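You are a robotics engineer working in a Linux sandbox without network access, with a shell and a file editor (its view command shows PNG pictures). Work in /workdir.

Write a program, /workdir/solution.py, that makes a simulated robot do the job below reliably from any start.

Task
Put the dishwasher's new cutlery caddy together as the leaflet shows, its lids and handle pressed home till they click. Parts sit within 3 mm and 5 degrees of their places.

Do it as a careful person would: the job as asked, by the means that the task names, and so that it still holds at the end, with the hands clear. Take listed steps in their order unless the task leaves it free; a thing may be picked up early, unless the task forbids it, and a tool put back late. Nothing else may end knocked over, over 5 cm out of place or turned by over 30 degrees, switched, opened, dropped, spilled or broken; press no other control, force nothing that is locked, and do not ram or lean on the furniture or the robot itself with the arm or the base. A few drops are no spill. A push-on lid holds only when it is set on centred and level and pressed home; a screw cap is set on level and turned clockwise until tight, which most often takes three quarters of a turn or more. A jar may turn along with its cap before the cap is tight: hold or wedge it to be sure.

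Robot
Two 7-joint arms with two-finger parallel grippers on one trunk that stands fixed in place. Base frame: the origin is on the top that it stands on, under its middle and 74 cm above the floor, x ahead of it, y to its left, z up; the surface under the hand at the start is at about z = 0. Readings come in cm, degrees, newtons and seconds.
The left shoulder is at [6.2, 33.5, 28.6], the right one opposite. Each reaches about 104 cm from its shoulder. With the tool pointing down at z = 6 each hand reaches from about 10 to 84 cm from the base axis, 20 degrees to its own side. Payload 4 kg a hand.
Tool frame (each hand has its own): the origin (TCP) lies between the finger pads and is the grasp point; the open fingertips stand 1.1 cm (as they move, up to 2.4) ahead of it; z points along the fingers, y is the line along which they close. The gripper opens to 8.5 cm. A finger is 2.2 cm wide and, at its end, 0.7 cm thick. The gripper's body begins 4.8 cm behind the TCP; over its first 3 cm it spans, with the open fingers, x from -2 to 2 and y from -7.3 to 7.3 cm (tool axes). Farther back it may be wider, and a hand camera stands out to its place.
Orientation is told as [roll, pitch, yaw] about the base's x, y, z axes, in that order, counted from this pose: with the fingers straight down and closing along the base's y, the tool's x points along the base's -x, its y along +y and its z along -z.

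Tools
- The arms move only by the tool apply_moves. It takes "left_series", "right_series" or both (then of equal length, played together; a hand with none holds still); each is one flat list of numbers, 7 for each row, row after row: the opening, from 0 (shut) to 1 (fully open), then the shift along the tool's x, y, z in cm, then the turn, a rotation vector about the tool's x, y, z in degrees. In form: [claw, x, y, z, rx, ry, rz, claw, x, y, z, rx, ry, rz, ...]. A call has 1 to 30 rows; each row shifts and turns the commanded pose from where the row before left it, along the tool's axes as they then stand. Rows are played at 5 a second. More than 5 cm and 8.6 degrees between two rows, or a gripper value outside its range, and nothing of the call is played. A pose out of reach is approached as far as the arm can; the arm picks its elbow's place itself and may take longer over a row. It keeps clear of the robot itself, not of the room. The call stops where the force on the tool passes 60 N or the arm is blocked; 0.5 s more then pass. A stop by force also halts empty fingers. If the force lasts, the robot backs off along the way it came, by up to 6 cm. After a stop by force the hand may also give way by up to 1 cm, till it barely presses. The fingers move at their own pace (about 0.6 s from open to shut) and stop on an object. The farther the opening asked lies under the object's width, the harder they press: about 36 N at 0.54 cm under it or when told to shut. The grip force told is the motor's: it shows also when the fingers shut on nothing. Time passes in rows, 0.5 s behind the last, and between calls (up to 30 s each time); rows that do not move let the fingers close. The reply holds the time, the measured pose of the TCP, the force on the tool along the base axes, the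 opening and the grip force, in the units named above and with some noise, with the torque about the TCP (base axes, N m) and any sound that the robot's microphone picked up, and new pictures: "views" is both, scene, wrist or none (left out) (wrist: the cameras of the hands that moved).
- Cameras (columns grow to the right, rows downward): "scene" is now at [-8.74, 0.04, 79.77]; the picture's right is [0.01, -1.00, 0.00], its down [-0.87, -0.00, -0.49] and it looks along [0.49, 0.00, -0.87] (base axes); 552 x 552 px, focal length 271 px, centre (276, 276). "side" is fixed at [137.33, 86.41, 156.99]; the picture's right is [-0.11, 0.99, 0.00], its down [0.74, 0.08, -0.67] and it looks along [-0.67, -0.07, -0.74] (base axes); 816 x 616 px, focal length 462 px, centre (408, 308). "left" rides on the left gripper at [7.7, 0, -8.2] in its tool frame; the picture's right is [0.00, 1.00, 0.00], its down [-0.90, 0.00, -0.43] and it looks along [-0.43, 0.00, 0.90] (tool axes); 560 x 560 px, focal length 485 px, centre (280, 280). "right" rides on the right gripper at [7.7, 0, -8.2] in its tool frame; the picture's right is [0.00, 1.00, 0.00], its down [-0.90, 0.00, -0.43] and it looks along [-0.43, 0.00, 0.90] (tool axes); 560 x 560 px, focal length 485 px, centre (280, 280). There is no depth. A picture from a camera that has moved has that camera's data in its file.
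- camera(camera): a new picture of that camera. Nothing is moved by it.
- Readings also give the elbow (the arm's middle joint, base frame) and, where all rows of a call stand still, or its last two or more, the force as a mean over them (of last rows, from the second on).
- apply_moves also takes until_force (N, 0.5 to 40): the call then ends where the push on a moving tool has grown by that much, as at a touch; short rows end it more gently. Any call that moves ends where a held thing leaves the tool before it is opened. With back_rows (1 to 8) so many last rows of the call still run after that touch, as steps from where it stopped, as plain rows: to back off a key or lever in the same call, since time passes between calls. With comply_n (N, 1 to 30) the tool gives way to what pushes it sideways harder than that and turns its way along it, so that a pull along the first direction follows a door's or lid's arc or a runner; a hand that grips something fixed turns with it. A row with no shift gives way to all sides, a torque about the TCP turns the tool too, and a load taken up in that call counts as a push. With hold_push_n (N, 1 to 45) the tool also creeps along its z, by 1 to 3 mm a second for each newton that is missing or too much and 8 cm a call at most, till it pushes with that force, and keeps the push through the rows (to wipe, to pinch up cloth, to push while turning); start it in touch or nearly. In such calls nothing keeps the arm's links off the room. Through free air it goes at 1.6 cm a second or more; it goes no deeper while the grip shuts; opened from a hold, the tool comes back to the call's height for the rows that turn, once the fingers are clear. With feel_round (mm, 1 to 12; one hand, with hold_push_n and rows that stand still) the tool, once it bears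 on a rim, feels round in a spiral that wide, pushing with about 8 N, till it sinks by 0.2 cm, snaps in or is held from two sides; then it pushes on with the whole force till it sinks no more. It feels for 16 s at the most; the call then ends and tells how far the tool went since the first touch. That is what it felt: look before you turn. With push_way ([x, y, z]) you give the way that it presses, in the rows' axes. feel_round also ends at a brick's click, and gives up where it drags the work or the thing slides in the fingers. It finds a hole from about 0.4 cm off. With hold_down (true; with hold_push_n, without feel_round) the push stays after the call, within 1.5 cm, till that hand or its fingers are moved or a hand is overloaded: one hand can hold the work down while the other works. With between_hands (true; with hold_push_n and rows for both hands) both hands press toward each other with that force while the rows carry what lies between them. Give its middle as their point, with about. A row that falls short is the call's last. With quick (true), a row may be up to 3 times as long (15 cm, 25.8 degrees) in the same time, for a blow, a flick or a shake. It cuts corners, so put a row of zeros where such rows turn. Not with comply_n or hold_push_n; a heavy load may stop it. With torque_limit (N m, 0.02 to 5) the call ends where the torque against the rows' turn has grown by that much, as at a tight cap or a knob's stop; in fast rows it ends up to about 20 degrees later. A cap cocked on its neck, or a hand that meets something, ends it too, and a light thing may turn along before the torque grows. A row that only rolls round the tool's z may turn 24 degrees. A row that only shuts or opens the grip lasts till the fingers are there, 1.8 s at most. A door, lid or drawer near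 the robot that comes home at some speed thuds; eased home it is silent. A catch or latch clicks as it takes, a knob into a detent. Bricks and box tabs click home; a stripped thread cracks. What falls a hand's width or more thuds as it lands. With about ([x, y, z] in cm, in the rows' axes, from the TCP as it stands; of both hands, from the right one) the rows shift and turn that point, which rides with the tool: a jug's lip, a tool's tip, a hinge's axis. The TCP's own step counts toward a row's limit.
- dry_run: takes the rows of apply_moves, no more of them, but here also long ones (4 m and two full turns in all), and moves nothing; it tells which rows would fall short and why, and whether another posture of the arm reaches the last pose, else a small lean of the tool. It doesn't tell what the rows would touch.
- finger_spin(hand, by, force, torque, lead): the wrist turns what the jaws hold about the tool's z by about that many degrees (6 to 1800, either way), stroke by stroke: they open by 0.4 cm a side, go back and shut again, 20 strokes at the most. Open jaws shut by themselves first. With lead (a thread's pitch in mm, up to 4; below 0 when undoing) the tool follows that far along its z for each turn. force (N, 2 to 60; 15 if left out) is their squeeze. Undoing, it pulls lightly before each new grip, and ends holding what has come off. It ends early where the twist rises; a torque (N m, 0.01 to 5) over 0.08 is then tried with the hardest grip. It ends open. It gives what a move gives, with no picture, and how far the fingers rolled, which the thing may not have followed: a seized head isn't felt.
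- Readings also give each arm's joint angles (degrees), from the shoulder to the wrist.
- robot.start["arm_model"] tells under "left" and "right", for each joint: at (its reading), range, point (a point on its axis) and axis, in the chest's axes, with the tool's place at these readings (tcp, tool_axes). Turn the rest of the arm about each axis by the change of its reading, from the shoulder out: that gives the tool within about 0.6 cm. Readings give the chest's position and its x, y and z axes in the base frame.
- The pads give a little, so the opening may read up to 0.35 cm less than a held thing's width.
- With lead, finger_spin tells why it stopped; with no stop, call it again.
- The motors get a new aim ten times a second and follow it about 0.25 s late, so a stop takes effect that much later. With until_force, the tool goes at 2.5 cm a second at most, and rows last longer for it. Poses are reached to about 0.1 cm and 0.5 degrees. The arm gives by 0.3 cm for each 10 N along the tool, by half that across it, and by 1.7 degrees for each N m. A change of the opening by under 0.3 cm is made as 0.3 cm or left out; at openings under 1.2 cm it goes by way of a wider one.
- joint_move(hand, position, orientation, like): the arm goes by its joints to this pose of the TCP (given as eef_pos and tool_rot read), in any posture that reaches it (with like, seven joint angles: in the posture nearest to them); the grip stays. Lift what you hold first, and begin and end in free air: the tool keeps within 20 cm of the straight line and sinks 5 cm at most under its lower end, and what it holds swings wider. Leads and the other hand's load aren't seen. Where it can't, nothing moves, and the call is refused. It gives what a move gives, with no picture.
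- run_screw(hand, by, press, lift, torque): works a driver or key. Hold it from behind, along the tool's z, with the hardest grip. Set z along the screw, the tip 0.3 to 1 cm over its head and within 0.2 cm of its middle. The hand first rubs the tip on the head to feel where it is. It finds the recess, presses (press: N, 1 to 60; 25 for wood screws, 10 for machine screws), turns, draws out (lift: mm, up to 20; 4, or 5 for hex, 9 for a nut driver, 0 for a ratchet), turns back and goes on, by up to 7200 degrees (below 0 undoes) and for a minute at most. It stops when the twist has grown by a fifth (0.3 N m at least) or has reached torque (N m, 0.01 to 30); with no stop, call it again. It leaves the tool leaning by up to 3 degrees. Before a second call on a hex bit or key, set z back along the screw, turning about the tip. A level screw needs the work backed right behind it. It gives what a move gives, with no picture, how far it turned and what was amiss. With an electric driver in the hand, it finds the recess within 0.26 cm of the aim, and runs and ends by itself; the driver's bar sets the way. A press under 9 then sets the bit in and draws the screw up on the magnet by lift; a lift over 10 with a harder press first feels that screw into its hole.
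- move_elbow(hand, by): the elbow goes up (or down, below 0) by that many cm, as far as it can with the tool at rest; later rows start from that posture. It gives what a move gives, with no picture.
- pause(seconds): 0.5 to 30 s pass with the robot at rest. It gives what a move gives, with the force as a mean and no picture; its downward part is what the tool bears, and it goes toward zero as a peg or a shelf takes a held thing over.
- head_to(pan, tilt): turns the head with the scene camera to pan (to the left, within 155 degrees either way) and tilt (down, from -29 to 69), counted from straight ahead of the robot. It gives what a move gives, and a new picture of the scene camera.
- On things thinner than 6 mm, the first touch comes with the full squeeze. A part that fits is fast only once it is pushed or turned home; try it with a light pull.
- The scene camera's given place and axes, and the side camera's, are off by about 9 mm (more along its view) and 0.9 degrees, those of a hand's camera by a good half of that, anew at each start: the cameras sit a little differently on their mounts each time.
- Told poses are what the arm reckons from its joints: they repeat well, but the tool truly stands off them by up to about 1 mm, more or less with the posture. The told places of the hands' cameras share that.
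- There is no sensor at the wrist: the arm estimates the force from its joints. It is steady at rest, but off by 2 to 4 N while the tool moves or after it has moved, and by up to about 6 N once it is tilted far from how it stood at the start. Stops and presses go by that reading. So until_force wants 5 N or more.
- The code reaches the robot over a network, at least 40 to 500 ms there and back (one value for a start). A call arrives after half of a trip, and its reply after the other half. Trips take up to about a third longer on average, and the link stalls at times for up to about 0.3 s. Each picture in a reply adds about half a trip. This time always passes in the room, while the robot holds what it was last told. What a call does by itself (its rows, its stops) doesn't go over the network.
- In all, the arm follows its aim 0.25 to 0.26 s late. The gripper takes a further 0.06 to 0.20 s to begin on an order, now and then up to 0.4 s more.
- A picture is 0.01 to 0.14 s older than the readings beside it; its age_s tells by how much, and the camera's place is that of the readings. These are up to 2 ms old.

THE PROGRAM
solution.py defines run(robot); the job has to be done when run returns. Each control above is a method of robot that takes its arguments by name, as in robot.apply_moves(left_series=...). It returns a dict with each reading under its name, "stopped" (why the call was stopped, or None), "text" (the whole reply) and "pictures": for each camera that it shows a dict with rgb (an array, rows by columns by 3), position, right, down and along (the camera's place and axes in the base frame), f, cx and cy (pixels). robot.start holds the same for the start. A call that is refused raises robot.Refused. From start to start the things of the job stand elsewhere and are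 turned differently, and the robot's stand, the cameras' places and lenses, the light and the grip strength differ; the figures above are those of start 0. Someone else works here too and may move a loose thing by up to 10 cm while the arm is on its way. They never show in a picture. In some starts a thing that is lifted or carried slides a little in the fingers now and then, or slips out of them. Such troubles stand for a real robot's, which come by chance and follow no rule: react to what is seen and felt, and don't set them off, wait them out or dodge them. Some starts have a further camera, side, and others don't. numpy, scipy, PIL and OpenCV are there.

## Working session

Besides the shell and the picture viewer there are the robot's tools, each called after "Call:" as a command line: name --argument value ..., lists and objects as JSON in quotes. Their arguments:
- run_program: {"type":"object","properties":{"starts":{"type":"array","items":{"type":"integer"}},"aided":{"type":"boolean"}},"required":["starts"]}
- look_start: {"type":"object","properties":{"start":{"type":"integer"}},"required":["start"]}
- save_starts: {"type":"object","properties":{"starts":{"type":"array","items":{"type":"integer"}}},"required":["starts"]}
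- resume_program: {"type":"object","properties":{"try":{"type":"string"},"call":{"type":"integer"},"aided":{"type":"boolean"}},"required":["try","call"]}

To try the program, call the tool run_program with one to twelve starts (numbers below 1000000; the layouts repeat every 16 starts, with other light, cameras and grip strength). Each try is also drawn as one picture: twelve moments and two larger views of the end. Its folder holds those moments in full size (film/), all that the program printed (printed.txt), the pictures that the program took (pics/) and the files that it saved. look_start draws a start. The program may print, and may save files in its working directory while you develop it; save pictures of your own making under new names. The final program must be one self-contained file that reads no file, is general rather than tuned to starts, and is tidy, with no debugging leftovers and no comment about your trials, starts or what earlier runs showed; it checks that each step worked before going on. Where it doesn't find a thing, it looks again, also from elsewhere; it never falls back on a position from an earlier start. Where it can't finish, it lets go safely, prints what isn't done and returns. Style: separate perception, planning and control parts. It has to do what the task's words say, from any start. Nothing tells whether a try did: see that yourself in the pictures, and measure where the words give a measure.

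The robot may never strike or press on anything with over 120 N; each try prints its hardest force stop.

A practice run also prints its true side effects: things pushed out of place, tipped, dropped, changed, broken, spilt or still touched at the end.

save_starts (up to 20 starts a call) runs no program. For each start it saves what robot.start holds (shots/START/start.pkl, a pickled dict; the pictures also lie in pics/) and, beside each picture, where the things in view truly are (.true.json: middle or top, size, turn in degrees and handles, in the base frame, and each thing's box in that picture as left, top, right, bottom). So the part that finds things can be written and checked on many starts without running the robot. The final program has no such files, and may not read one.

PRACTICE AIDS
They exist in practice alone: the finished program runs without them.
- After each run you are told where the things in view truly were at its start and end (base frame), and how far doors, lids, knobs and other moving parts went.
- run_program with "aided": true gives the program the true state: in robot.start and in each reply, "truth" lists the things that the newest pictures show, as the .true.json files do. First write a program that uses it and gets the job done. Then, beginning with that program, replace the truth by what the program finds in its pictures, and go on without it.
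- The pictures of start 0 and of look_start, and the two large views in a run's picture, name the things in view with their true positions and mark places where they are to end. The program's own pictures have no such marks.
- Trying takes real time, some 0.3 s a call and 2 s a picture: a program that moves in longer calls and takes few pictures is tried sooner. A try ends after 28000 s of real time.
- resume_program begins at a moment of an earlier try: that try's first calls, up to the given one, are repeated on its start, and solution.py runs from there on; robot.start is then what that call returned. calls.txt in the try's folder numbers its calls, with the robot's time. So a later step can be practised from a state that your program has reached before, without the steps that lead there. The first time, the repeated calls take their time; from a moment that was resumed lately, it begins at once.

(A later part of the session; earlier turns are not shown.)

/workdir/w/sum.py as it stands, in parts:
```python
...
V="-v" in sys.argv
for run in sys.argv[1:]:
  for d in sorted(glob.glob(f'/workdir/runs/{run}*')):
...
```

Call:
run_program --starts '[19,22,23,24,25,26,27,28,29,30,31,17]' --aided true

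```text
start 19: the program ran to its end; ended at 513 s after 222 calls; force stops 0; side effects: none; picture: runs/017_start19/film.png
truly, at the start (base frame, cm): long divider middle [37.8, -38.0, 5.3], turned -90.0 degrees; cross divider middle [26.5, -38.8, 5.3], turned -90.0 degrees; cross divider middle [26.5, -29.3, 5.3], turned -90.0 degrees; cross divider middle [26.5, -47.8, 5.3], turned -90.0 degrees; blue grid lid middle [32.7, 27.1, 2.0], turned -17.0 degrees; blue grid lid middle [17.1, 30.7, 1.6], turned -5.0 degrees; blue grid lid middle [42.3, 28.8, 2.0], turned 29.0 degrees; blue grid lid middle [35.4, 15.2, 2.0], turned -175.0 degrees; orange grid lid middle [20.7, -4.8, 2.0], turned 143.0 degrees; orange grid lid middle [17.6, -22.4, 1.7], turned 116.0 degrees; caddy handle middle [45.0, -36.0, 5.9], turned -90.0 degrees; caddy leaflet middle [59.5, -10.0, 13.3], turned -90.0 degrees; cutlery caddy shell middle [36.0, -10.0, 5.6], turned -90.0 degrees; brown parts board middle [33.5, -10.0, 1.5], turned -90.0 degrees; teal t-shirt middle [31.1, -66.7, 3.2], its own corners (two of the hem, then the upper outer ends) [[31.5, -74.6, 0.1], [30.7, -67.4, 0.1], [40.9, -61.8, 0.1], [23.4, -72.2, 0.1]], the middle of its top edge [33.3, -58.3, 0.5], 21% lying open
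truly, at the end (base frame, cm): long divider middle [36.0, -10.0, 5.7], turned 90.0 degrees; cross divider middle [36.0, -4.1, 5.7], turned -90.0 degrees; cross divider middle [36.0, -10.0, 5.7], turned -90.0 degrees; cross divider middle [36.1, -15.9, 5.7], turned -90.0 degrees; blue grid lid middle [38.9, -7.1, 10.9], turned -90.0 degrees; blue grid lid middle [17.1, 30.7, 1.6], turned -6.0 degrees; blue grid lid middle [33.1, -13.0, 10.9], turned 90.0 degrees; blue grid lid middle [38.9, -13.0, 10.9], turned -90.0 degrees; orange grid lid middle [20.7, -4.8, 2.0], turned 143.0 degrees; orange grid lid middle [17.6, -22.4, 1.7], turned 116.0 degrees; caddy handle middle [45.0, -36.0, 5.9], turned -90.0 degrees; cutlery caddy shell middle [36.0, -10.0, 5.6], turned -90.0 degrees; brown parts board middle [33.5, -10.0, 1.5], turned -90.0 degrees; caddy leaflet middle [59.5, -10.0, 13.3], turned -90.0 degrees
EXC Trouble('giving up')
calls 222 real 576 cpu 36

start 22: the program ran to its end; ended at 735 s after 317 calls; force stops 0; side effects: none; picture: runs/017_start22/film.png
truly, at the start (base frame, cm): long divider middle [37.8, -38.0, 5.3], turned -90.0 degrees; cross divider middle [26.5, -38.8, 5.3], turned -90.0 degrees; cross divider middle [26.5, -29.3, 5.3], turned -90.0 degrees; cross divider middle [26.5, -47.8, 5.3], turned -90.0 degrees; blue grid lid middle [39.7, 22.3, 2.0], turned 81.0 degrees; blue grid lid middle [22.7, 31.8, 1.8], turned -45.0 degrees; blue grid lid middle [40.0, 31.6, 1.8], turned 10.0 degrees; blue grid lid middle [37.4, 13.9, 2.0], turned 165.0 degrees; orange grid lid middle [22.6, -0.7, 2.0], turned -144.0 degrees; orange grid lid middle [19.8, -19.8, 2.0], turned 148.0 degrees; caddy handle middle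 [45.0, -36.0, 5.9], turned -90.0 degrees; caddy leaflet middle [60.2, -12.4, 13.3], turned -90.0 degrees; cutlery caddy shell middle [36.0, -10.0, 5.6], turned -90.0 degrees; brown parts board middle [33.5, -10.0, 1.5], turned -90.0 degrees
truly, at the end (base frame, cm): long divider middle [36.0, -10.0, 5.7], turned 90.0 degrees; cross divider middle [36.0, -4.1, 5.7], turned -90.0 degrees; cross divider middle [36.0, -10.0, 5.7], turned -90.0 degrees; cross divider middle [36.0, -15.9, 5.7], turned -90.0 degrees; blue grid lid middle [38.9, -7.0, 10.9], turned 90.0 degrees; blue grid lid middle [33.1, -7.0, 10.9], turned -90.0 degrees; blue grid lid middle [33.1, -12.9, 10.9], turned 90.0 degrees; blue grid lid middle [38.9, -12.9, 10.9], turned -90.0 degrees; orange grid lid middle [33.1, -1.1, 10.9], turned 90.0 degrees; orange grid lid middle [38.9, -18.8, 10.9], turned 90.0 degrees; caddy handle middle [36.0, -10.0, 12.9], turned 90.0 degrees; teal t-shirt middle [31.1, -66.7, 3.2], its own corners (two of the hem, then the upper outer ends) [[31.5, -74.6, 0.1], [30.7, -67.4, 0.1], [40.9, -61.8, 0.1], [23.4, -72.2, 0.1]], the middle of its top edge [33.3, -58.3, 0.5], 21% lying open
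calls 317 real 820 cpu 44

start 23: the program ran to its end; ended at 407 s after 174 calls; force stops 0; side effects: none; picture: runs/017_start23/film.png
truly, at the start (base frame, cm): long divider middle [37.8, -23.0, 5.3], turned -90.0 degrees; cross divider middle [26.5, -23.8, 5.3], turned -90.0 degrees; cross divider middle [26.5, -14.3, 5.3], turned -90.0 degrees; cross divider middle [26.5, -32.8, 5.3], turned -90.0 degrees; blue grid lid middle [32.0, 39.5, 2.0], turned -90.0 degrees; blue grid lid middle [21.9, 44.8, 2.0], turned -40.0 degrees; blue grid lid middle [40.9, 41.7, 2.0], turned 45.0 degrees; blue grid lid middle [37.9, 28.8, 2.0], turned -132.0 degrees; orange grid lid middle [21.3, 10.4, 2.0], turned 148.0 degrees; orange grid lid middle [24.9, -8.5, 2.0], turned 161.0 degrees; caddy handle middle [45.0, -21.0, 5.9], turned -90.0 degrees; caddy leaflet middle [59.5, 5.0, 13.3], turned -90.0 degrees; cutlery caddy shell middle [36.0, 5.0, 5.6], turned -90.0 degrees; brown parts board middle [33.5, 5.0, 1.5], turned -90.0 degrees
truly, at the end (base frame, cm): long divider middle [36.0, 5.0, 5.7], turned -90.0 degrees; cross divider middle [26.6, -23.8, 5.3], turned -90.0 degrees; cross divider middle [36.0, 5.0, 5.7], turned -90.0 degrees; cross divider middle [26.5, -32.8, 5.3], turned -90.0 degrees; blue grid lid middle [32.0, 39.5, 2.0], turned -90.0 degrees; blue grid lid middle [21.9, 44.8, 2.0], turned -40.0 degrees; blue grid lid middle [40.9, 41.7, 2.0], turned 45.0 degrees; blue grid lid middle [37.9, 28.8, 2.0], turned -132.0 degrees; orange grid lid middle [21.3, 10.4, 2.0], turned 148.0 degrees; orange grid lid middle [24.9, -8.5, 2.0], turned 161.0 degrees; caddy handle middle [45.0, -21.0, 5.9], turned -90.0 degrees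; cutlery caddy shell middle [36.0, 5.0, 5.6], turned -90.0 degrees; teal t-shirt middle [31.1, -51.7, 3.2], its own corners (two of the hem, then the upper outer ends) [[31.5, -59.6, 0.1], [30.7, -52.4, 0.1], [40.9, -46.8, 0.1], [23.4, -57.2, 0.1]], the middle of its top edge [33.3, -43.3, 0.5], 21% lying open; brown parts board middle [33.5, 5.0, 1.5], turned -90.0 degrees; caddy leaflet middle [59.5, 5.0, 13.3], turned -90.0 degrees
EXC Trouble('giving up')
calls 174 real 472 cpu 57

start 24: the program ran to its end; ended at 643 s after 333 calls; force stops 0; side effects: none; picture: runs/017_start24/film.png
truly, at the start (base frame, cm): long divider middle [37.8, -28.0, 5.3], turned -90.0 degrees; cross divider middle [26.5, -28.8, 5.3], turned -90.0 degrees; cross divider middle [26.5, -19.3, 5.3], turned -90.0 degrees; cross divider middle [26.5, -37.8, 5.3], turned -90.0 degrees; blue grid lid middle [31.8, 38.6, 2.0], turned -78.0 degrees; blue grid lid middle [20.1, 36.4, 2.0], turned 6.0 degrees; blue grid lid middle [40.2, 37.6, 2.0], turned -170.0 degrees; blue grid lid middle [35.0, 20.9, 2.0], turned -117.0 degrees; orange grid lid middle [22.7, 2.5, 2.0], turned -90.0 degrees; orange grid lid middle [25.4, -11.8, 2.0], turned 81.0 degrees; caddy handle middle [45.0, -26.0, 5.9], turned -90.0 degrees; caddy leaflet middle [60.1, 8.1, 13.3], turned -90.0 degrees; cutlery caddy shell middle [36.0, 0.0, 5.6], turned -90.0 degrees; brown parts board middle [33.5, 0.0, 1.5], turned -90.0 degrees
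truly, at the end (base frame, cm): long divider middle [35.8, 0.0, 5.7], turned -90.0 degrees; cross divider middle [35.9, 5.9, 5.7], turned -90.0 degrees; cross divider middle [35.9, 0.0, 5.7], turned -90.0 degrees; cross divider middle [35.8, -5.9, 5.7], turned -90.0 degrees; blue grid lid middle [32.9, -2.9, 10.9], turned -90.0 degrees; blue grid lid middle [33.0, 3.0, 10.9], turned -90.0 degrees; blue grid lid middle [38.8, 2.9, 10.9], turned -90.0 degrees; blue grid lid middle [38.7, -3.0, 10.9], turned -90.0 degrees; orange grid lid middle [33.0, 8.9, 10.9], turned 90.0 degrees; orange grid lid middle [38.7, -8.9, 10.9], turned 90.0 degrees; caddy handle middle [35.9, 0.0, 12.9], turned -90.0 degrees; teal t-shirt middle [31.1, -56.7, 3.2], its own corners (two of the hem, then the upper outer ends) [[31.5, -64.6, 0.1], [30.7, -57.4, 0.1], [40.9, -51.8, 0.1], [23.4, -62.2, 0.1]], the middle of its top edge [33.3, -48.3, 0.5], 21% lying open
calls 333 real 736 cpu 47

start 25: the program ran to its end; ended at 283 s after 139 calls; force stops 0; side effects: none; picture: runs/017_start25/film.png
truly, at the start (base frame, cm): long divider middle [37.8, -28.0, 5.3], turned -90.0 degrees; cross divider middle [26.5, -28.8, 5.3], turned -90.0 degrees; cross divider middle [26.5, -19.3, 5.3], turned -90.0 degrees; cross divider middle [26.5, -37.8, 5.3], turned -90.0 degrees; blue grid lid middle [32.0, 34.5, 2.0], turned -90.0 degrees; blue grid lid middle [18.6, 38.0, 1.9], turned 82.0 degrees; blue grid lid middle [40.5, 41.5, 1.9], turned 166.0 degrees; blue grid lid middle [40.8, 28.5, 2.0], turned -113.0 degrees; orange grid lid middle [24.5, 10.2, 2.0], turned 134.0 degrees; orange grid lid middle [13.5, -12.2, 1.2], turned 13.0 degrees; caddy handle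 middle [45.0, -26.0, 5.9], turned -90.0 degrees; caddy leaflet middle [60.0, -1.3, 13.3], turned -89.0 degrees; cutlery caddy shell middle [36.0, 0.0, 5.6], turned -90.0 degrees; brown parts board middle [33.5, 0.0, 1.5], turned -90.0 degrees
truly, at the end (base frame, cm): long divider middle [36.0, 0.0, 5.7], turned -90.0 degrees; cross divider middle [36.0, 5.9, 5.7], turned -90.0 degrees; cross divider middle [35.9, 0.0, 5.7], turned -90.0 degrees; cross divider middle [35.8, -16.9, 2.6], turned 90.0 degrees; blue grid lid middle [32.0, 34.5, 2.0], turned -90.0 degrees; blue grid lid middle [18.6, 38.0, 1.9], turned 82.0 degrees; blue grid lid middle [40.5, 41.5, 1.9], turned 166.0 degrees; blue grid lid middle [40.8, 28.5, 2.0], turned -113.0 degrees; orange grid lid middle [24.5, 10.2, 2.0], turned 134.0 degrees; orange grid lid middle [13.5, -12.2, 1.2], turned 13.0 degrees; caddy handle middle [45.0, -26.0, 5.9], turned -90.0 degrees; teal t-shirt middle [31.1, -56.7, 3.2], its own corners (two of the hem, then the upper outer ends) [[31.5, -64.6, 0.1], [30.7, -57.4, 0.1], [40.9, -51.8, 0.1], [23.4, -62.2, 0.1]], the middle of its top edge [33.3, -48.3, 0.5], 21% lying open
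EXC Trouble('giving up')
calls 139 real 370 cpu 33

start 26: the program ran to its end; ended at 578 s after 289 calls; force stops 0; side effects: none; picture: runs/017_start26/film.png
truly, at the start (base frame, cm): long divider middle [37.8, -38.0, 5.3], turned -90.0 degrees; cross divider middle [26.5, -38.8, 5.3], turned -90.0 degrees; cross divider middle [26.5, -29.3, 5.3], turned -90.0 degrees; cross divider middle [26.5, -47.8, 5.3], turned -90.0 degrees; blue grid lid middle [32.2, 30.4, 2.0], turned 160.0 degrees; blue grid lid middle [23.1, 31.8, 1.8], turned -69.0 degrees; blue grid lid middle [41.0, 24.5, 2.0], turned -90.0 degrees; blue grid lid middle [36.2, 14.8, 2.0], turned 8.0 degrees; orange grid lid middle [24.6, -3.9, 2.0], turned 115.0 degrees; orange grid lid middle [16.4, -14.9, 1.6], turned -177.0 degrees; caddy handle middle [45.0, -36.0, 5.9], turned -90.0 degrees; caddy leaflet middle [60.3, -9.7, 13.3], turned -90.0 degrees; cutlery caddy shell middle [36.0, -10.0, 5.6], turned -90.0 degrees; brown parts board middle [33.5, -10.0, 1.5], turned -90.0 degrees
truly, at the end (base frame, cm): long divider middle [35.8, -10.1, 5.7], turned 90.0 degrees; cross divider middle [35.8, -4.3, 5.7], turned -90.0 degrees; cross divider middle [35.8, -10.2, 5.7], turned -90.0 degrees; cross divider middle [35.8, -16.1, 5.7], turned -90.0 degrees; blue grid lid middle [32.9, -13.1, 10.9], turned 90.0 degrees; blue grid lid middle [32.9, -7.2, 10.9], turned -90.0 degrees; blue grid lid middle [38.7, -7.2, 10.9], turned -90.0 degrees; blue grid lid middle [38.7, -13.1, 10.9], turned 90.0 degrees; orange grid lid middle [38.7, -19.0, 10.9], turned 90.0 degrees; orange grid lid middle [32.9, -1.3, 10.9], turned -90.0 degrees; caddy handle middle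 [35.8, -10.2, 12.9], turned 90.0 degrees; teal t-shirt middle [31.1, -66.7, 3.2], its own corners (two of the hem, then the upper outer ends) [[31.5, -74.6, 0.1], [30.7, -67.4, 0.1], [40.9, -61.8, 0.1], [23.4, -72.2, 0.1]], the middle of its top edge [33.3, -58.3, 0.5], 21% lying open
calls 289 real 662 cpu 26

start 27: the program ran to its end; ended at 746 s after 407 calls; force stops 0; side effects: cb lid4 is still touched; picture: runs/017_start27/film.png
truly, at the start (base frame, cm): long divider middle [37.8, -38.0, 5.3], turned -90.0 degrees; cross divider middle [26.5, -38.8, 5.3], turned -90.0 degrees; cross divider middle [26.5, -29.3, 5.3], turned -90.0 degrees; cross divider middle [26.5, -47.8, 5.3], turned -90.0 degrees; blue grid lid middle [31.3, 28.2, 2.0], turned -16.0 degrees; blue grid lid middle [17.5, 30.4, 1.7], turned 17.0 degrees; blue grid lid middle [42.5, 29.9, 2.0], turned -157.0 degrees; blue grid lid middle [35.5, 9.6, 2.0], turned -117.0 degrees; orange grid lid middle [22.5, 0.8, 2.0], turned -122.0 degrees; orange grid lid middle [25.2, -22.5, 2.0], turned 70.0 degrees; caddy handle middle [45.0, -36.0, 5.9], turned -90.0 degrees; caddy leaflet middle [59.5, -10.0, 13.3], turned -90.0 degrees; cutlery caddy shell middle [36.0, -10.0, 5.6], turned -90.0 degrees; brown parts board middle [33.5, -10.0, 1.5], turned -90.0 degrees
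truly, at the end (base frame, cm): long divider middle [35.9, -10.2, 5.7], turned 90.0 degrees; cross divider middle [35.8, -4.2, 5.7], turned -90.0 degrees; cross divider middle [35.9, -10.1, 5.7], turned -90.0 degrees; cross divider middle [35.8, -16.0, 5.7], turned -90.0 degrees; blue grid lid middle [38.8, -7.2, 10.9], turned -90.0 degrees; blue grid lid middle [33.0, -7.2, 10.9], turned 90.0 degrees; blue grid lid middle [33.0, -13.1, 10.9], turned -90.0 degrees; blue grid lid middle [38.8, -13.1, 10.9], turned -90.0 degrees; orange grid lid middle [39.2, -18.8, 12.6], turned -90.0 degrees; orange grid lid middle [38.8, -19.0, 10.9], turned 90.0 degrees; caddy handle middle [45.0, -36.0, 5.9], turned -90.0 degrees; cutlery caddy shell middle [35.9, -10.2, 5.6], turned -90.0 degrees; brown parts board middle [33.5, -10.0, 1.5], turned -90.0 degrees; caddy leaflet middle [59.5, -10.0, 13.3], turned -90.0 degrees; teal t-shirt middle [31.1, -66.7, 3.2], its own corners (two of the hem, then the upper outer ends) [[31.5, -74.6, 0.1], [30.7, -67.4, 0.1], [40.9, -61.8, 0.1], [23.4, -72.2, 0.1]], the middle of its top edge [33.3, -58.3, 0.5], 21% lying open
EXC Trouble('giving up')
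calls 407 real 922 cpu 53

start 28: the program ran to its end; ended at 286 s after 146 calls; force stops 0; side effects: none; picture: runs/017_start28/film.png
truly, at the start (base frame, cm): long divider middle [37.8, -28.0, 5.3], turned -90.0 degrees; cross divider middle [26.5, -28.8, 5.3], turned -90.0 degrees; cross divider middle [26.5, -19.3, 5.3], turned -90.0 degrees; cross divider middle [26.5, -37.8, 5.3], turned -90.0 degrees; blue grid lid middle [38.2, 41.9, 1.8], turned -110.0 degrees; blue grid lid middle [19.1, 37.7, 2.0], turned -80.0 degrees; blue grid lid middle [40.7, 31.7, 2.0], turned -11.0 degrees; blue grid lid middle [34.1, 18.9, 2.0], turned -84.0 degrees; orange grid lid middle [20.8, 4.0, 2.0], turned 43.0 degrees; orange grid lid middle [14.5, -18.1, 1.2], turned 97.0 degrees; caddy handle middle [45.0, -26.0, 5.9], turned -90.0 degrees; caddy leaflet middle [59.5, 0.0, 13.3], turned -90.0 degrees; cutlery caddy shell middle [36.0, 0.0, 5.6], turned -90.0 degrees; brown parts board middle [33.5, 0.0, 1.5], turned -90.0 degrees
truly, at the end (base frame, cm): long divider middle [36.0, 0.0, 5.7], turned -90.0 degrees; cross divider middle [36.0, 5.9, 5.7], turned -90.0 degrees; cross divider middle [36.0, 0.0, 5.7], turned -90.0 degrees; cross divider middle [36.0, -5.9, 5.7], turned -90.0 degrees; blue grid lid middle [38.2, 42.0, 1.8], turned -110.0 degrees; blue grid lid middle [19.1, 37.7, 2.0], turned -80.0 degrees; blue grid lid middle [40.7, 31.7, 2.0], turned -11.0 degrees; blue grid lid middle [34.1, 18.9, 2.0], turned -84.0 degrees; orange grid lid middle [20.8, 4.0, 2.0], turned 43.0 degrees; orange grid lid middle [14.5, -18.1, 1.2], turned 97.0 degrees; caddy handle middle [45.0, -26.0, 5.9], turned -90.0 degrees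; cutlery caddy shell middle [36.0, 0.0, 5.6], turned -90.0 degrees; teal t-shirt middle [31.1, -56.7, 3.2], its own corners (two of the hem, then the upper outer ends) [[31.5, -64.6, 0.1], [30.7, -57.4, 0.1], [40.9, -51.8, 0.1], [23.4, -62.2, 0.1]], the middle of its top edge [33.3, -48.3, 0.5], 21% lying open; brown parts board middle [33.5, 0.0, 1.5], turned -90.0 degrees
EXC Trouble('giving up')
calls 146 real 372 cpu 38

start 29: the program ran to its end; ended at 403 s after 196 calls; force stops 0; side effects: cb lid1 is still touched; picture: runs/017_start29/film.png
truly, at the start (base frame, cm): long divider middle [37.8, -38.0, 5.3], turned -90.0 degrees; cross divider middle [26.5, -38.8, 5.3], turned -90.0 degrees; cross divider middle [26.5, -29.3, 5.3], turned -90.0 degrees; cross divider middle [26.5, -47.8, 5.3], turned -90.0 degrees; blue grid lid middle [30.6, 31.5, 1.9], turned 167.0 degrees; blue grid lid middle [18.2, 30.0, 1.6], turned -107.0 degrees; blue grid lid middle [39.3, 26.4, 2.0], turned -166.0 degrees; blue grid lid middle [34.1, 14.3, 2.0], turned -106.0 degrees; orange grid lid middle [24.8, -6.1, 2.0], turned 87.0 degrees; orange grid lid middle [12.9, -22.0, 1.2], turned -22.0 degrees; caddy handle middle [45.0, -36.0, 5.9], turned -90.0 degrees; cutlery caddy shell middle [36.0, -10.0, 5.6], turned -90.0 degrees; caddy leaflet middle [59.5, -10.0, 13.3], turned -90.0 degrees; brown parts board middle [33.5, -10.0, 1.5], turned -90.0 degrees
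truly, at the end (base frame, cm): long divider middle [36.0, -9.9, 5.7], turned 90.0 degrees; cross divider middle [36.0, -4.0, 5.7], turned -90.0 degrees; cross divider middle [36.0, -10.0, 5.7], turned -90.0 degrees; cross divider middle [36.0, -15.9, 5.7], turned -90.0 degrees; blue grid lid middle [33.1, -12.9, 10.9], turned 90.0 degrees; blue grid lid middle [18.3, 30.0, 10.4], turned -107.0 degrees; blue grid lid middle [38.9, -7.0, 10.9], turned -90.0 degrees; blue grid lid middle [38.9, -12.9, 10.9], turned -90.0 degrees; orange grid lid middle [24.8, -6.1, 2.0], turned 87.0 degrees; orange grid lid middle [12.9, -22.0, 1.2], turned -22.0 degrees; caddy handle middle [45.0, -36.0, 5.9], turned -90.0 degrees; cutlery caddy shell middle [36.0, -9.9, 5.6], turned -90.0 degrees; brown parts board middle [33.5, -10.0, 1.5], turned -90.0 degrees
EXC Trouble('giving up')
calls 196 real 462 cpu 25

start 30: the program ran to its end; ended at 552 s after 275 calls; force stops 0; side effects: none; picture: runs/017_start30/film.png
truly, at the start (base frame, cm): long divider middle [37.8, -23.0, 5.3], turned -90.0 degrees; cross divider middle [26.5, -23.8, 5.3], turned -90.0 degrees; cross divider middle [26.5, -14.3, 5.3], turned -90.0 degrees; cross divider middle [26.5, -32.8, 5.3], turned -90.0 degrees; blue grid lid middle [32.0, 36.5, 2.0], turned 130.0 degrees; blue grid lid middle [20.5, 44.0, 2.0], turned 41.0 degrees; blue grid lid middle [41.0, 39.5, 2.0], turned -90.0 degrees; blue grid lid middle [34.9, 25.3, 2.0], turned -117.0 degrees; orange grid lid middle [23.2, 10.5, 2.0], turned 149.0 degrees; orange grid lid middle [22.5, -7.8, 2.0], turned -20.0 degrees; caddy handle middle [45.0, -21.0, 5.9], turned -90.0 degrees; caddy leaflet middle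 [60.5, -0.9, 13.3], turned -90.0 degrees; cutlery caddy shell middle [36.0, 5.0, 5.6], turned -90.0 degrees; brown parts board middle [33.5, 5.0, 1.5], turned -90.0 degrees
truly, at the end (base frame, cm): long divider middle [35.8, 5.1, 5.7], turned -90.0 degrees; cross divider middle [35.8, 11.0, 5.7], turned -90.0 degrees; cross divider middle [35.8, 5.1, 5.7], turned -90.0 degrees; cross divider middle [35.8, -0.8, 5.7], turned -90.0 degrees; blue grid lid middle [38.8, 8.1, 10.9], turned 90.0 degrees; blue grid lid middle [33.0, 8.0, 10.9], turned -90.0 degrees; blue grid lid middle [33.0, 2.1, 10.9], turned -90.0 degrees; blue grid lid middle [38.8, 2.2, 10.9], turned -90.0 degrees; orange grid lid middle [32.9, 13.9, 10.9], turned -90.0 degrees; orange grid lid middle [38.8, -3.7, 10.9], turned -90.0 degrees; caddy handle middle [35.9, 5.1, 12.9], turned -90.0 degrees; teal t-shirt middle [31.1, -51.7, 3.2], its own corners (two of the hem, then the upper outer ends) [[31.5, -59.6, 0.1], [30.7, -52.4, 0.1], [40.9, -46.8, 0.1], [23.4, -57.2, 0.1]], the middle of its top edge [33.3, -43.3, 0.5], 21% lying open
calls 275 real 635 cpu 25

start 31: the program ran to its end; ended at 435 s after 222 calls; force stops 0; side effects: none; picture: runs/017_start31/film.png
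truly, at the start (base frame, cm): long divider middle [37.8, -28.0, 5.3], turned -90.0 degrees; cross divider middle [26.5, -28.8, 5.3], turned -90.0 degrees; cross divider middle [26.5, -19.3, 5.3], turned -90.0 degrees; cross divider middle [26.5, -37.8, 5.3], turned -90.0 degrees; blue grid lid middle [29.8, 36.7, 2.0], turned -81.0 degrees; blue grid lid middle [16.8, 41.8, 1.6], turned 121.0 degrees; blue grid lid middle [40.5, 35.6, 2.0], turned -135.0 degrees; blue grid lid middle [35.6, 22.9, 2.0], turned 39.0 degrees; orange grid lid middle [24.2, 4.4, 2.0], turned 2.0 degrees; orange grid lid middle [14.1, -14.2, 1.2], turned -72.0 degrees; caddy handle middle [45.0, -26.0, 5.9], turned -90.0 degrees; caddy leaflet middle [59.9, -1.3, 13.3], turned -91.0 degrees; cutlery caddy shell middle [36.0, 0.0, 5.6], turned -90.0 degrees; brown parts board middle [33.5, 0.0, 1.5], turned -90.0 degrees
truly, at the end (base frame, cm): long divider middle [35.9, 0.1, 5.7], turned -90.0 degrees; cross divider middle [36.0, 6.0, 5.7], turned -90.0 degrees; cross divider middle [36.0, 0.2, 5.7], turned -90.0 degrees; cross divider middle [35.9, -5.8, 5.7], turned -90.0 degrees; blue grid lid middle [33.1, -2.8, 10.9], turned -91.0 degrees; blue grid lid middle [33.1, 3.1, 10.9], turned 90.0 degrees; blue grid lid middle [38.9, 3.1, 10.9], turned -90.0 degrees; blue grid lid middle [38.9, -2.8, 10.9], turned 90.0 degrees; orange grid lid middle [24.2, 4.4, 2.0], turned 2.0 degrees; orange grid lid middle [14.1, -14.2, 1.2], turned -72.0 degrees; caddy handle middle [45.0, -26.0, 5.9], turned -90.0 degrees; cutlery caddy shell middle [36.0, 0.2, 5.6], turned -90.0 degrees; teal t-shirt middle [31.1, -56.7, 3.2], its own corners (two of the hem, then the upper outer ends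) [[31.5, -64.6, 0.1], [30.7, -57.4, 0.1], [40.9, -51.8, 0.1], [23.4, -62.2, 0.1]], the middle of its top edge [33.3, -48.3, 0.5], 21% lying open; brown parts board middle [33.5, 0.0, 1.5], turned -90.0 degrees
EXC Trouble('giving up')
calls 222 real 507 cpu 35

start 17: the program ran to its end; ended at 675 s after 301 calls; force stops 0; side effects: none; picture: runs/017_start17/film.png
truly, at the start (base frame, cm): long divider middle [37.8, -28.0, 5.3], turned -90.0 degrees; cross divider middle [26.5, -28.8, 5.3], turned -90.0 degrees; cross divider middle [26.5, -19.3, 5.3], turned -90.0 degrees; cross divider middle [26.5, -37.8, 5.3], turned -90.0 degrees; blue grid lid middle [32.0, 34.5, 2.0], turned -90.0 degrees; blue grid lid middle [21.9, 37.3, 2.0], turned 178.0 degrees; blue grid lid middle [39.9, 38.5, 2.0], turned -112.0 degrees; blue grid lid middle [36.7, 25.8, 2.0], turned -98.0 degrees; orange grid lid middle [23.6, 6.6, 2.0], turned 127.0 degrees; orange grid lid middle [12.0, -10.9, 1.2], turned 132.0 degrees; caddy handle middle [45.0, -26.0, 5.9], turned -90.0 degrees; cutlery caddy shell middle [36.0, 0.0, 5.6], turned -90.0 degrees; caddy leaflet middle [59.4, 1.0, 13.3], turned -90.0 degrees; brown parts board middle [33.5, 0.0, 1.5], turned -90.0 degrees
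truly, at the end (base frame, cm): long divider middle [36.0, 0.0, 5.7], turned -90.0 degrees; cross divider middle [36.0, 5.9, 5.7], turned -90.0 degrees; cross divider middle [35.9, 0.0, 5.7], turned -90.0 degrees; cross divider middle [35.9, -5.9, 5.7], turned -90.0 degrees; blue grid lid middle [38.9, 2.9, 10.9], turned -90.0 degrees; blue grid lid middle [33.1, -3.0, 10.9], turned 90.0 degrees; blue grid lid middle [33.1, 2.9, 10.9], turned -90.0 degrees; blue grid lid middle [38.9, -3.0, 10.9], turned -90.0 degrees; orange grid lid middle [38.9, -8.9, 10.9], turned -90.0 degrees; orange grid lid middle [33.1, 8.8, 10.9], turned 90.0 degrees; caddy handle middle [36.0, -0.1, 12.9], turned -90.0 degrees; teal t-shirt middle [31.1, -56.7, 3.2], its own corners (two of the hem, then the upper outer ends) [[31.5, -64.6, 0.1], [30.7, -57.4, 0.1], [40.9, -51.8, 0.1], [23.4, -62.2, 0.1]], the middle of its top edge [33.3, -48.3, 0.5], 21% lying open
calls 301 real 759 cpu 39
```

```bash
cd /workdir; sed -i 's/^        if o: print(.*/        if o and (V or "\\n" in o or re.search(r"taps ([3-9]|\\d\\d)|slide \\S+,0\\.[2-9]|slide -?0\\.[2-9]|tilt [2-9]| [rpvh]\\.[0-6]| s\\.[0-5]",o)): print("  ",o)/; s/^for run in sys.argv\[1:\]:/V="-v" in sys.argv\nfor run in sys.argv[1:]:/' w/sum.py; python3 w/sum.py 017
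```

```text
## 017_start17 0.56 5 0.46 5 untwists 1
   cross  #61 r slide 0.0,0.6 tilt 1 taps 1 r.95/.96 p.81/.90 v.97 s.98
   blue l #167 thud r.98/.95/.99 p.93/.95
      !! 180 405.5 stopped in row 10 (right hand): the held thing left the tool; the commanded pose is now the measured one {'heard': 'thud'}
      Trouble: the blue lid slipped out of the fingers
   orange #237 l slide -0.2,0.0 tilt 0 taps 1 snap r.96/.92 p.94/.95 h.90 v.71 s.94
   handle #279 r slide 0.1,-0.1 tilt 0 taps 1 snap r.74/.94 p.74/.91 v.95 s.55
## 017_start19 0.31 5 0.39 5 untwists 0
   blue l #205 r.97/.99/.99
      Trouble: the blue lid is out of reach
   blue l #222
      Trouble: the blue lid is out of reach
## 017_start22 0.32 5 0.26 5 untwists 1
   cross  #81 r slide -0.0,0.0 tilt 0 taps 3 r.97/.97 p.89/.85 v.97 s.98
   blue l #170 r.97/.96/.59 p.56/.01
      Trouble: the blue lid has moved
## 017_start23 0.38 5 0.43 5 untwists 1
   cross  #85 r slide 0.1,0.0 tilt 0 taps 7 r.96/.96 p.77/.76 v.98 s.95
   cross  #122 r.95/.96/.70 p.89/.88
      !! 130 275.1 stopped in row 3 (right hand): the held thing left the tool; the commanded pose is now the measured one {}
      Trouble: the cross divider slipped out of the fingers
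   cross  #170 r.60
      Trouble: the cross divider is not where it was
## 017_start24 0.51 5 0.25 5 untwists 2
   cross  #86 r slide 0.1,-0.0 tilt 0 taps 6 r.98/.97 p.91/.84 v.98 s.99
   blue l #204 r.96/.97/.99 p.52/.01
      Trouble: the blue lid has moved
## 017_start25 0.27 5 0.43 5 untwists 0
   cross  #86 r slide 0.1,0.0 tilt 0 taps 6 r.95/.96 p.86/.88 v.93 s.86
   cross  #119 thud r.96/.88/.73 p.95/.95
      !! 128 252.2 stopped in row 10 (right hand): the held thing left the tool; the commanded pose is now the measured one {'heard': 'thud'}
      Trouble: the cross divider slipped out of the fingers
   cross  #139
      Trouble: the cross divider is out of reach
## 017_start26 0.25 5 0.48 5 untwists 1
   long d #39 r slide -0.2,0.1 tilt 0 taps 2 r.98/.97 p.87/.82 v.99 s.98
   cross  #104 r slide 0.2,0.0 tilt 0 taps 3 r.98/.97 p.88/.80 v.96 s.81
   handle #266 r slide -0.2,0.0 tilt 1 taps 1 snap r.75/.94 p.74/.92 v.97 s.73
## 017_start27 0.44 5 0.31 5 untwists 1
   cross  #58 r slide -0.0,-0.0 tilt 0 taps 5 r.97/.96 p.82/.89 v.98 s.97
   cross  #89 r slide 0.0,0.0 tilt 0 taps 5 r.95/.96 p.94/.91 v.96 s.79
   blue l #168 l slide 0.1,0.7 tilt 1 taps 1 snap r.97/.97 p.95/.95 h.89 v.91 s.96
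   orange #232 l slide -0.0,-0.0 tilt 0 taps 1 snap r.98/.87/.59 p.92/.96 h.90 v.68
      !! 249 475.4 None {'heard': 'snap'}
      Trouble: the left arm did not get to its goal (out of reach)
   orange #293 l slide 0.0,0.0 tilt 0 taps 36 r.97 p.91/.96 h.86 v.65
      Trouble: the orange lid does not go in
## 017_start28 0.35 5 0.49 5 untwists 0
   cross  #58 r slide -0.0,-0.1 tilt 0 taps 4 r.89/.97 p.72/.91 v.95 s.98
   cross  #87 r slide 0.1,0.1 tilt 0 taps 1 r.73/.98 p.67/.73 v.96 s.82
   blue l #131 r.98/.97/.99
      Trouble: the blue lid is out of reach
   blue l #146
      Trouble: the blue lid is out of reach
## 017_start29 0.39 5 0.31 5 untwists 0
   cross  #80 r slide 0.2,0.0 tilt 0 taps 1 r.86/.97 p.83/.86 v.96 s.87
   blue l #178 r.95 p.87/.95
      !! 195 402.2 None {'right hand out of reach, approached as far as the arm can': 'row 2 (row 2: the arm would meet the other arm; short by 2.4 cm and 0
      Trouble: the right arm did not get to its goal (out of reach)
      !! 196 403.2 None {'right hand out of reach, approached as far as the arm can': 'row 1 (row 1: the arm would meet the other arm; short by 1.4 cm and 0
      Trouble: the right arm did not get to its goal (out of reach)
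## 017_start30 0.36 5 0.35 5 untwists 0
   cross  #60 r slide 0.1,0.7 tilt 0 taps 1 r.98/.95 p.85/.83 v.96 s.98
   blue l #190 r slide -0.3,0.4 tilt 4 taps 1 snap r.98/.93 p.95/.97 h.66 v.97 s.94
## 017_start31 0.30 5 0.26 5 untwists 0
   cross  #62 r slide 0.1,0.5 tilt 0 taps 1 r.98/.97 p.84/.89 v.98 s.97
   orange #209 r.95/.99/.99
      Trouble: the orange lid is out of reach
   orange #222
      Trouble: the orange lid is out of reach
```

```bash
cd /workdir; ls; wc -l src/*.py w/z_*.py; ls runs
```

```text
__pycache__
build.sh
pics
runs
shots
solution.py
src
start0
w
  110 src/a_geometry.py
  177 src/b_models.py
  226 src/c_perception.py
  234 src/e_planning.py
  184 src/f_control.py
   96 src/g_scout.py
  198 src/h_job.py
   45 w/z_dev.py
   37 w/z_trace.py
 1307 total
002_start0
003_start0
004_start0
005_start0
006_start1
007_start1
008_start1
009_start3
009_start4
010_start0
010_start11
010_start13
010_start14
010_start15
010_start2
010_start3
010_start4
010_start5
010_start6
010_start8
010_start9
011_start1
012_start0
012_start1
012_start2
012_start4
012_start5
012_start7
013_start0
014_start4
015_start0
016_start16
016_start18
016_start20
016_start21
017_start17
017_start19
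017_start22
017_start23
017_start24
017_start25
017_start26
017_start27
017_start28
017_start29
017_start30
017_start31
```

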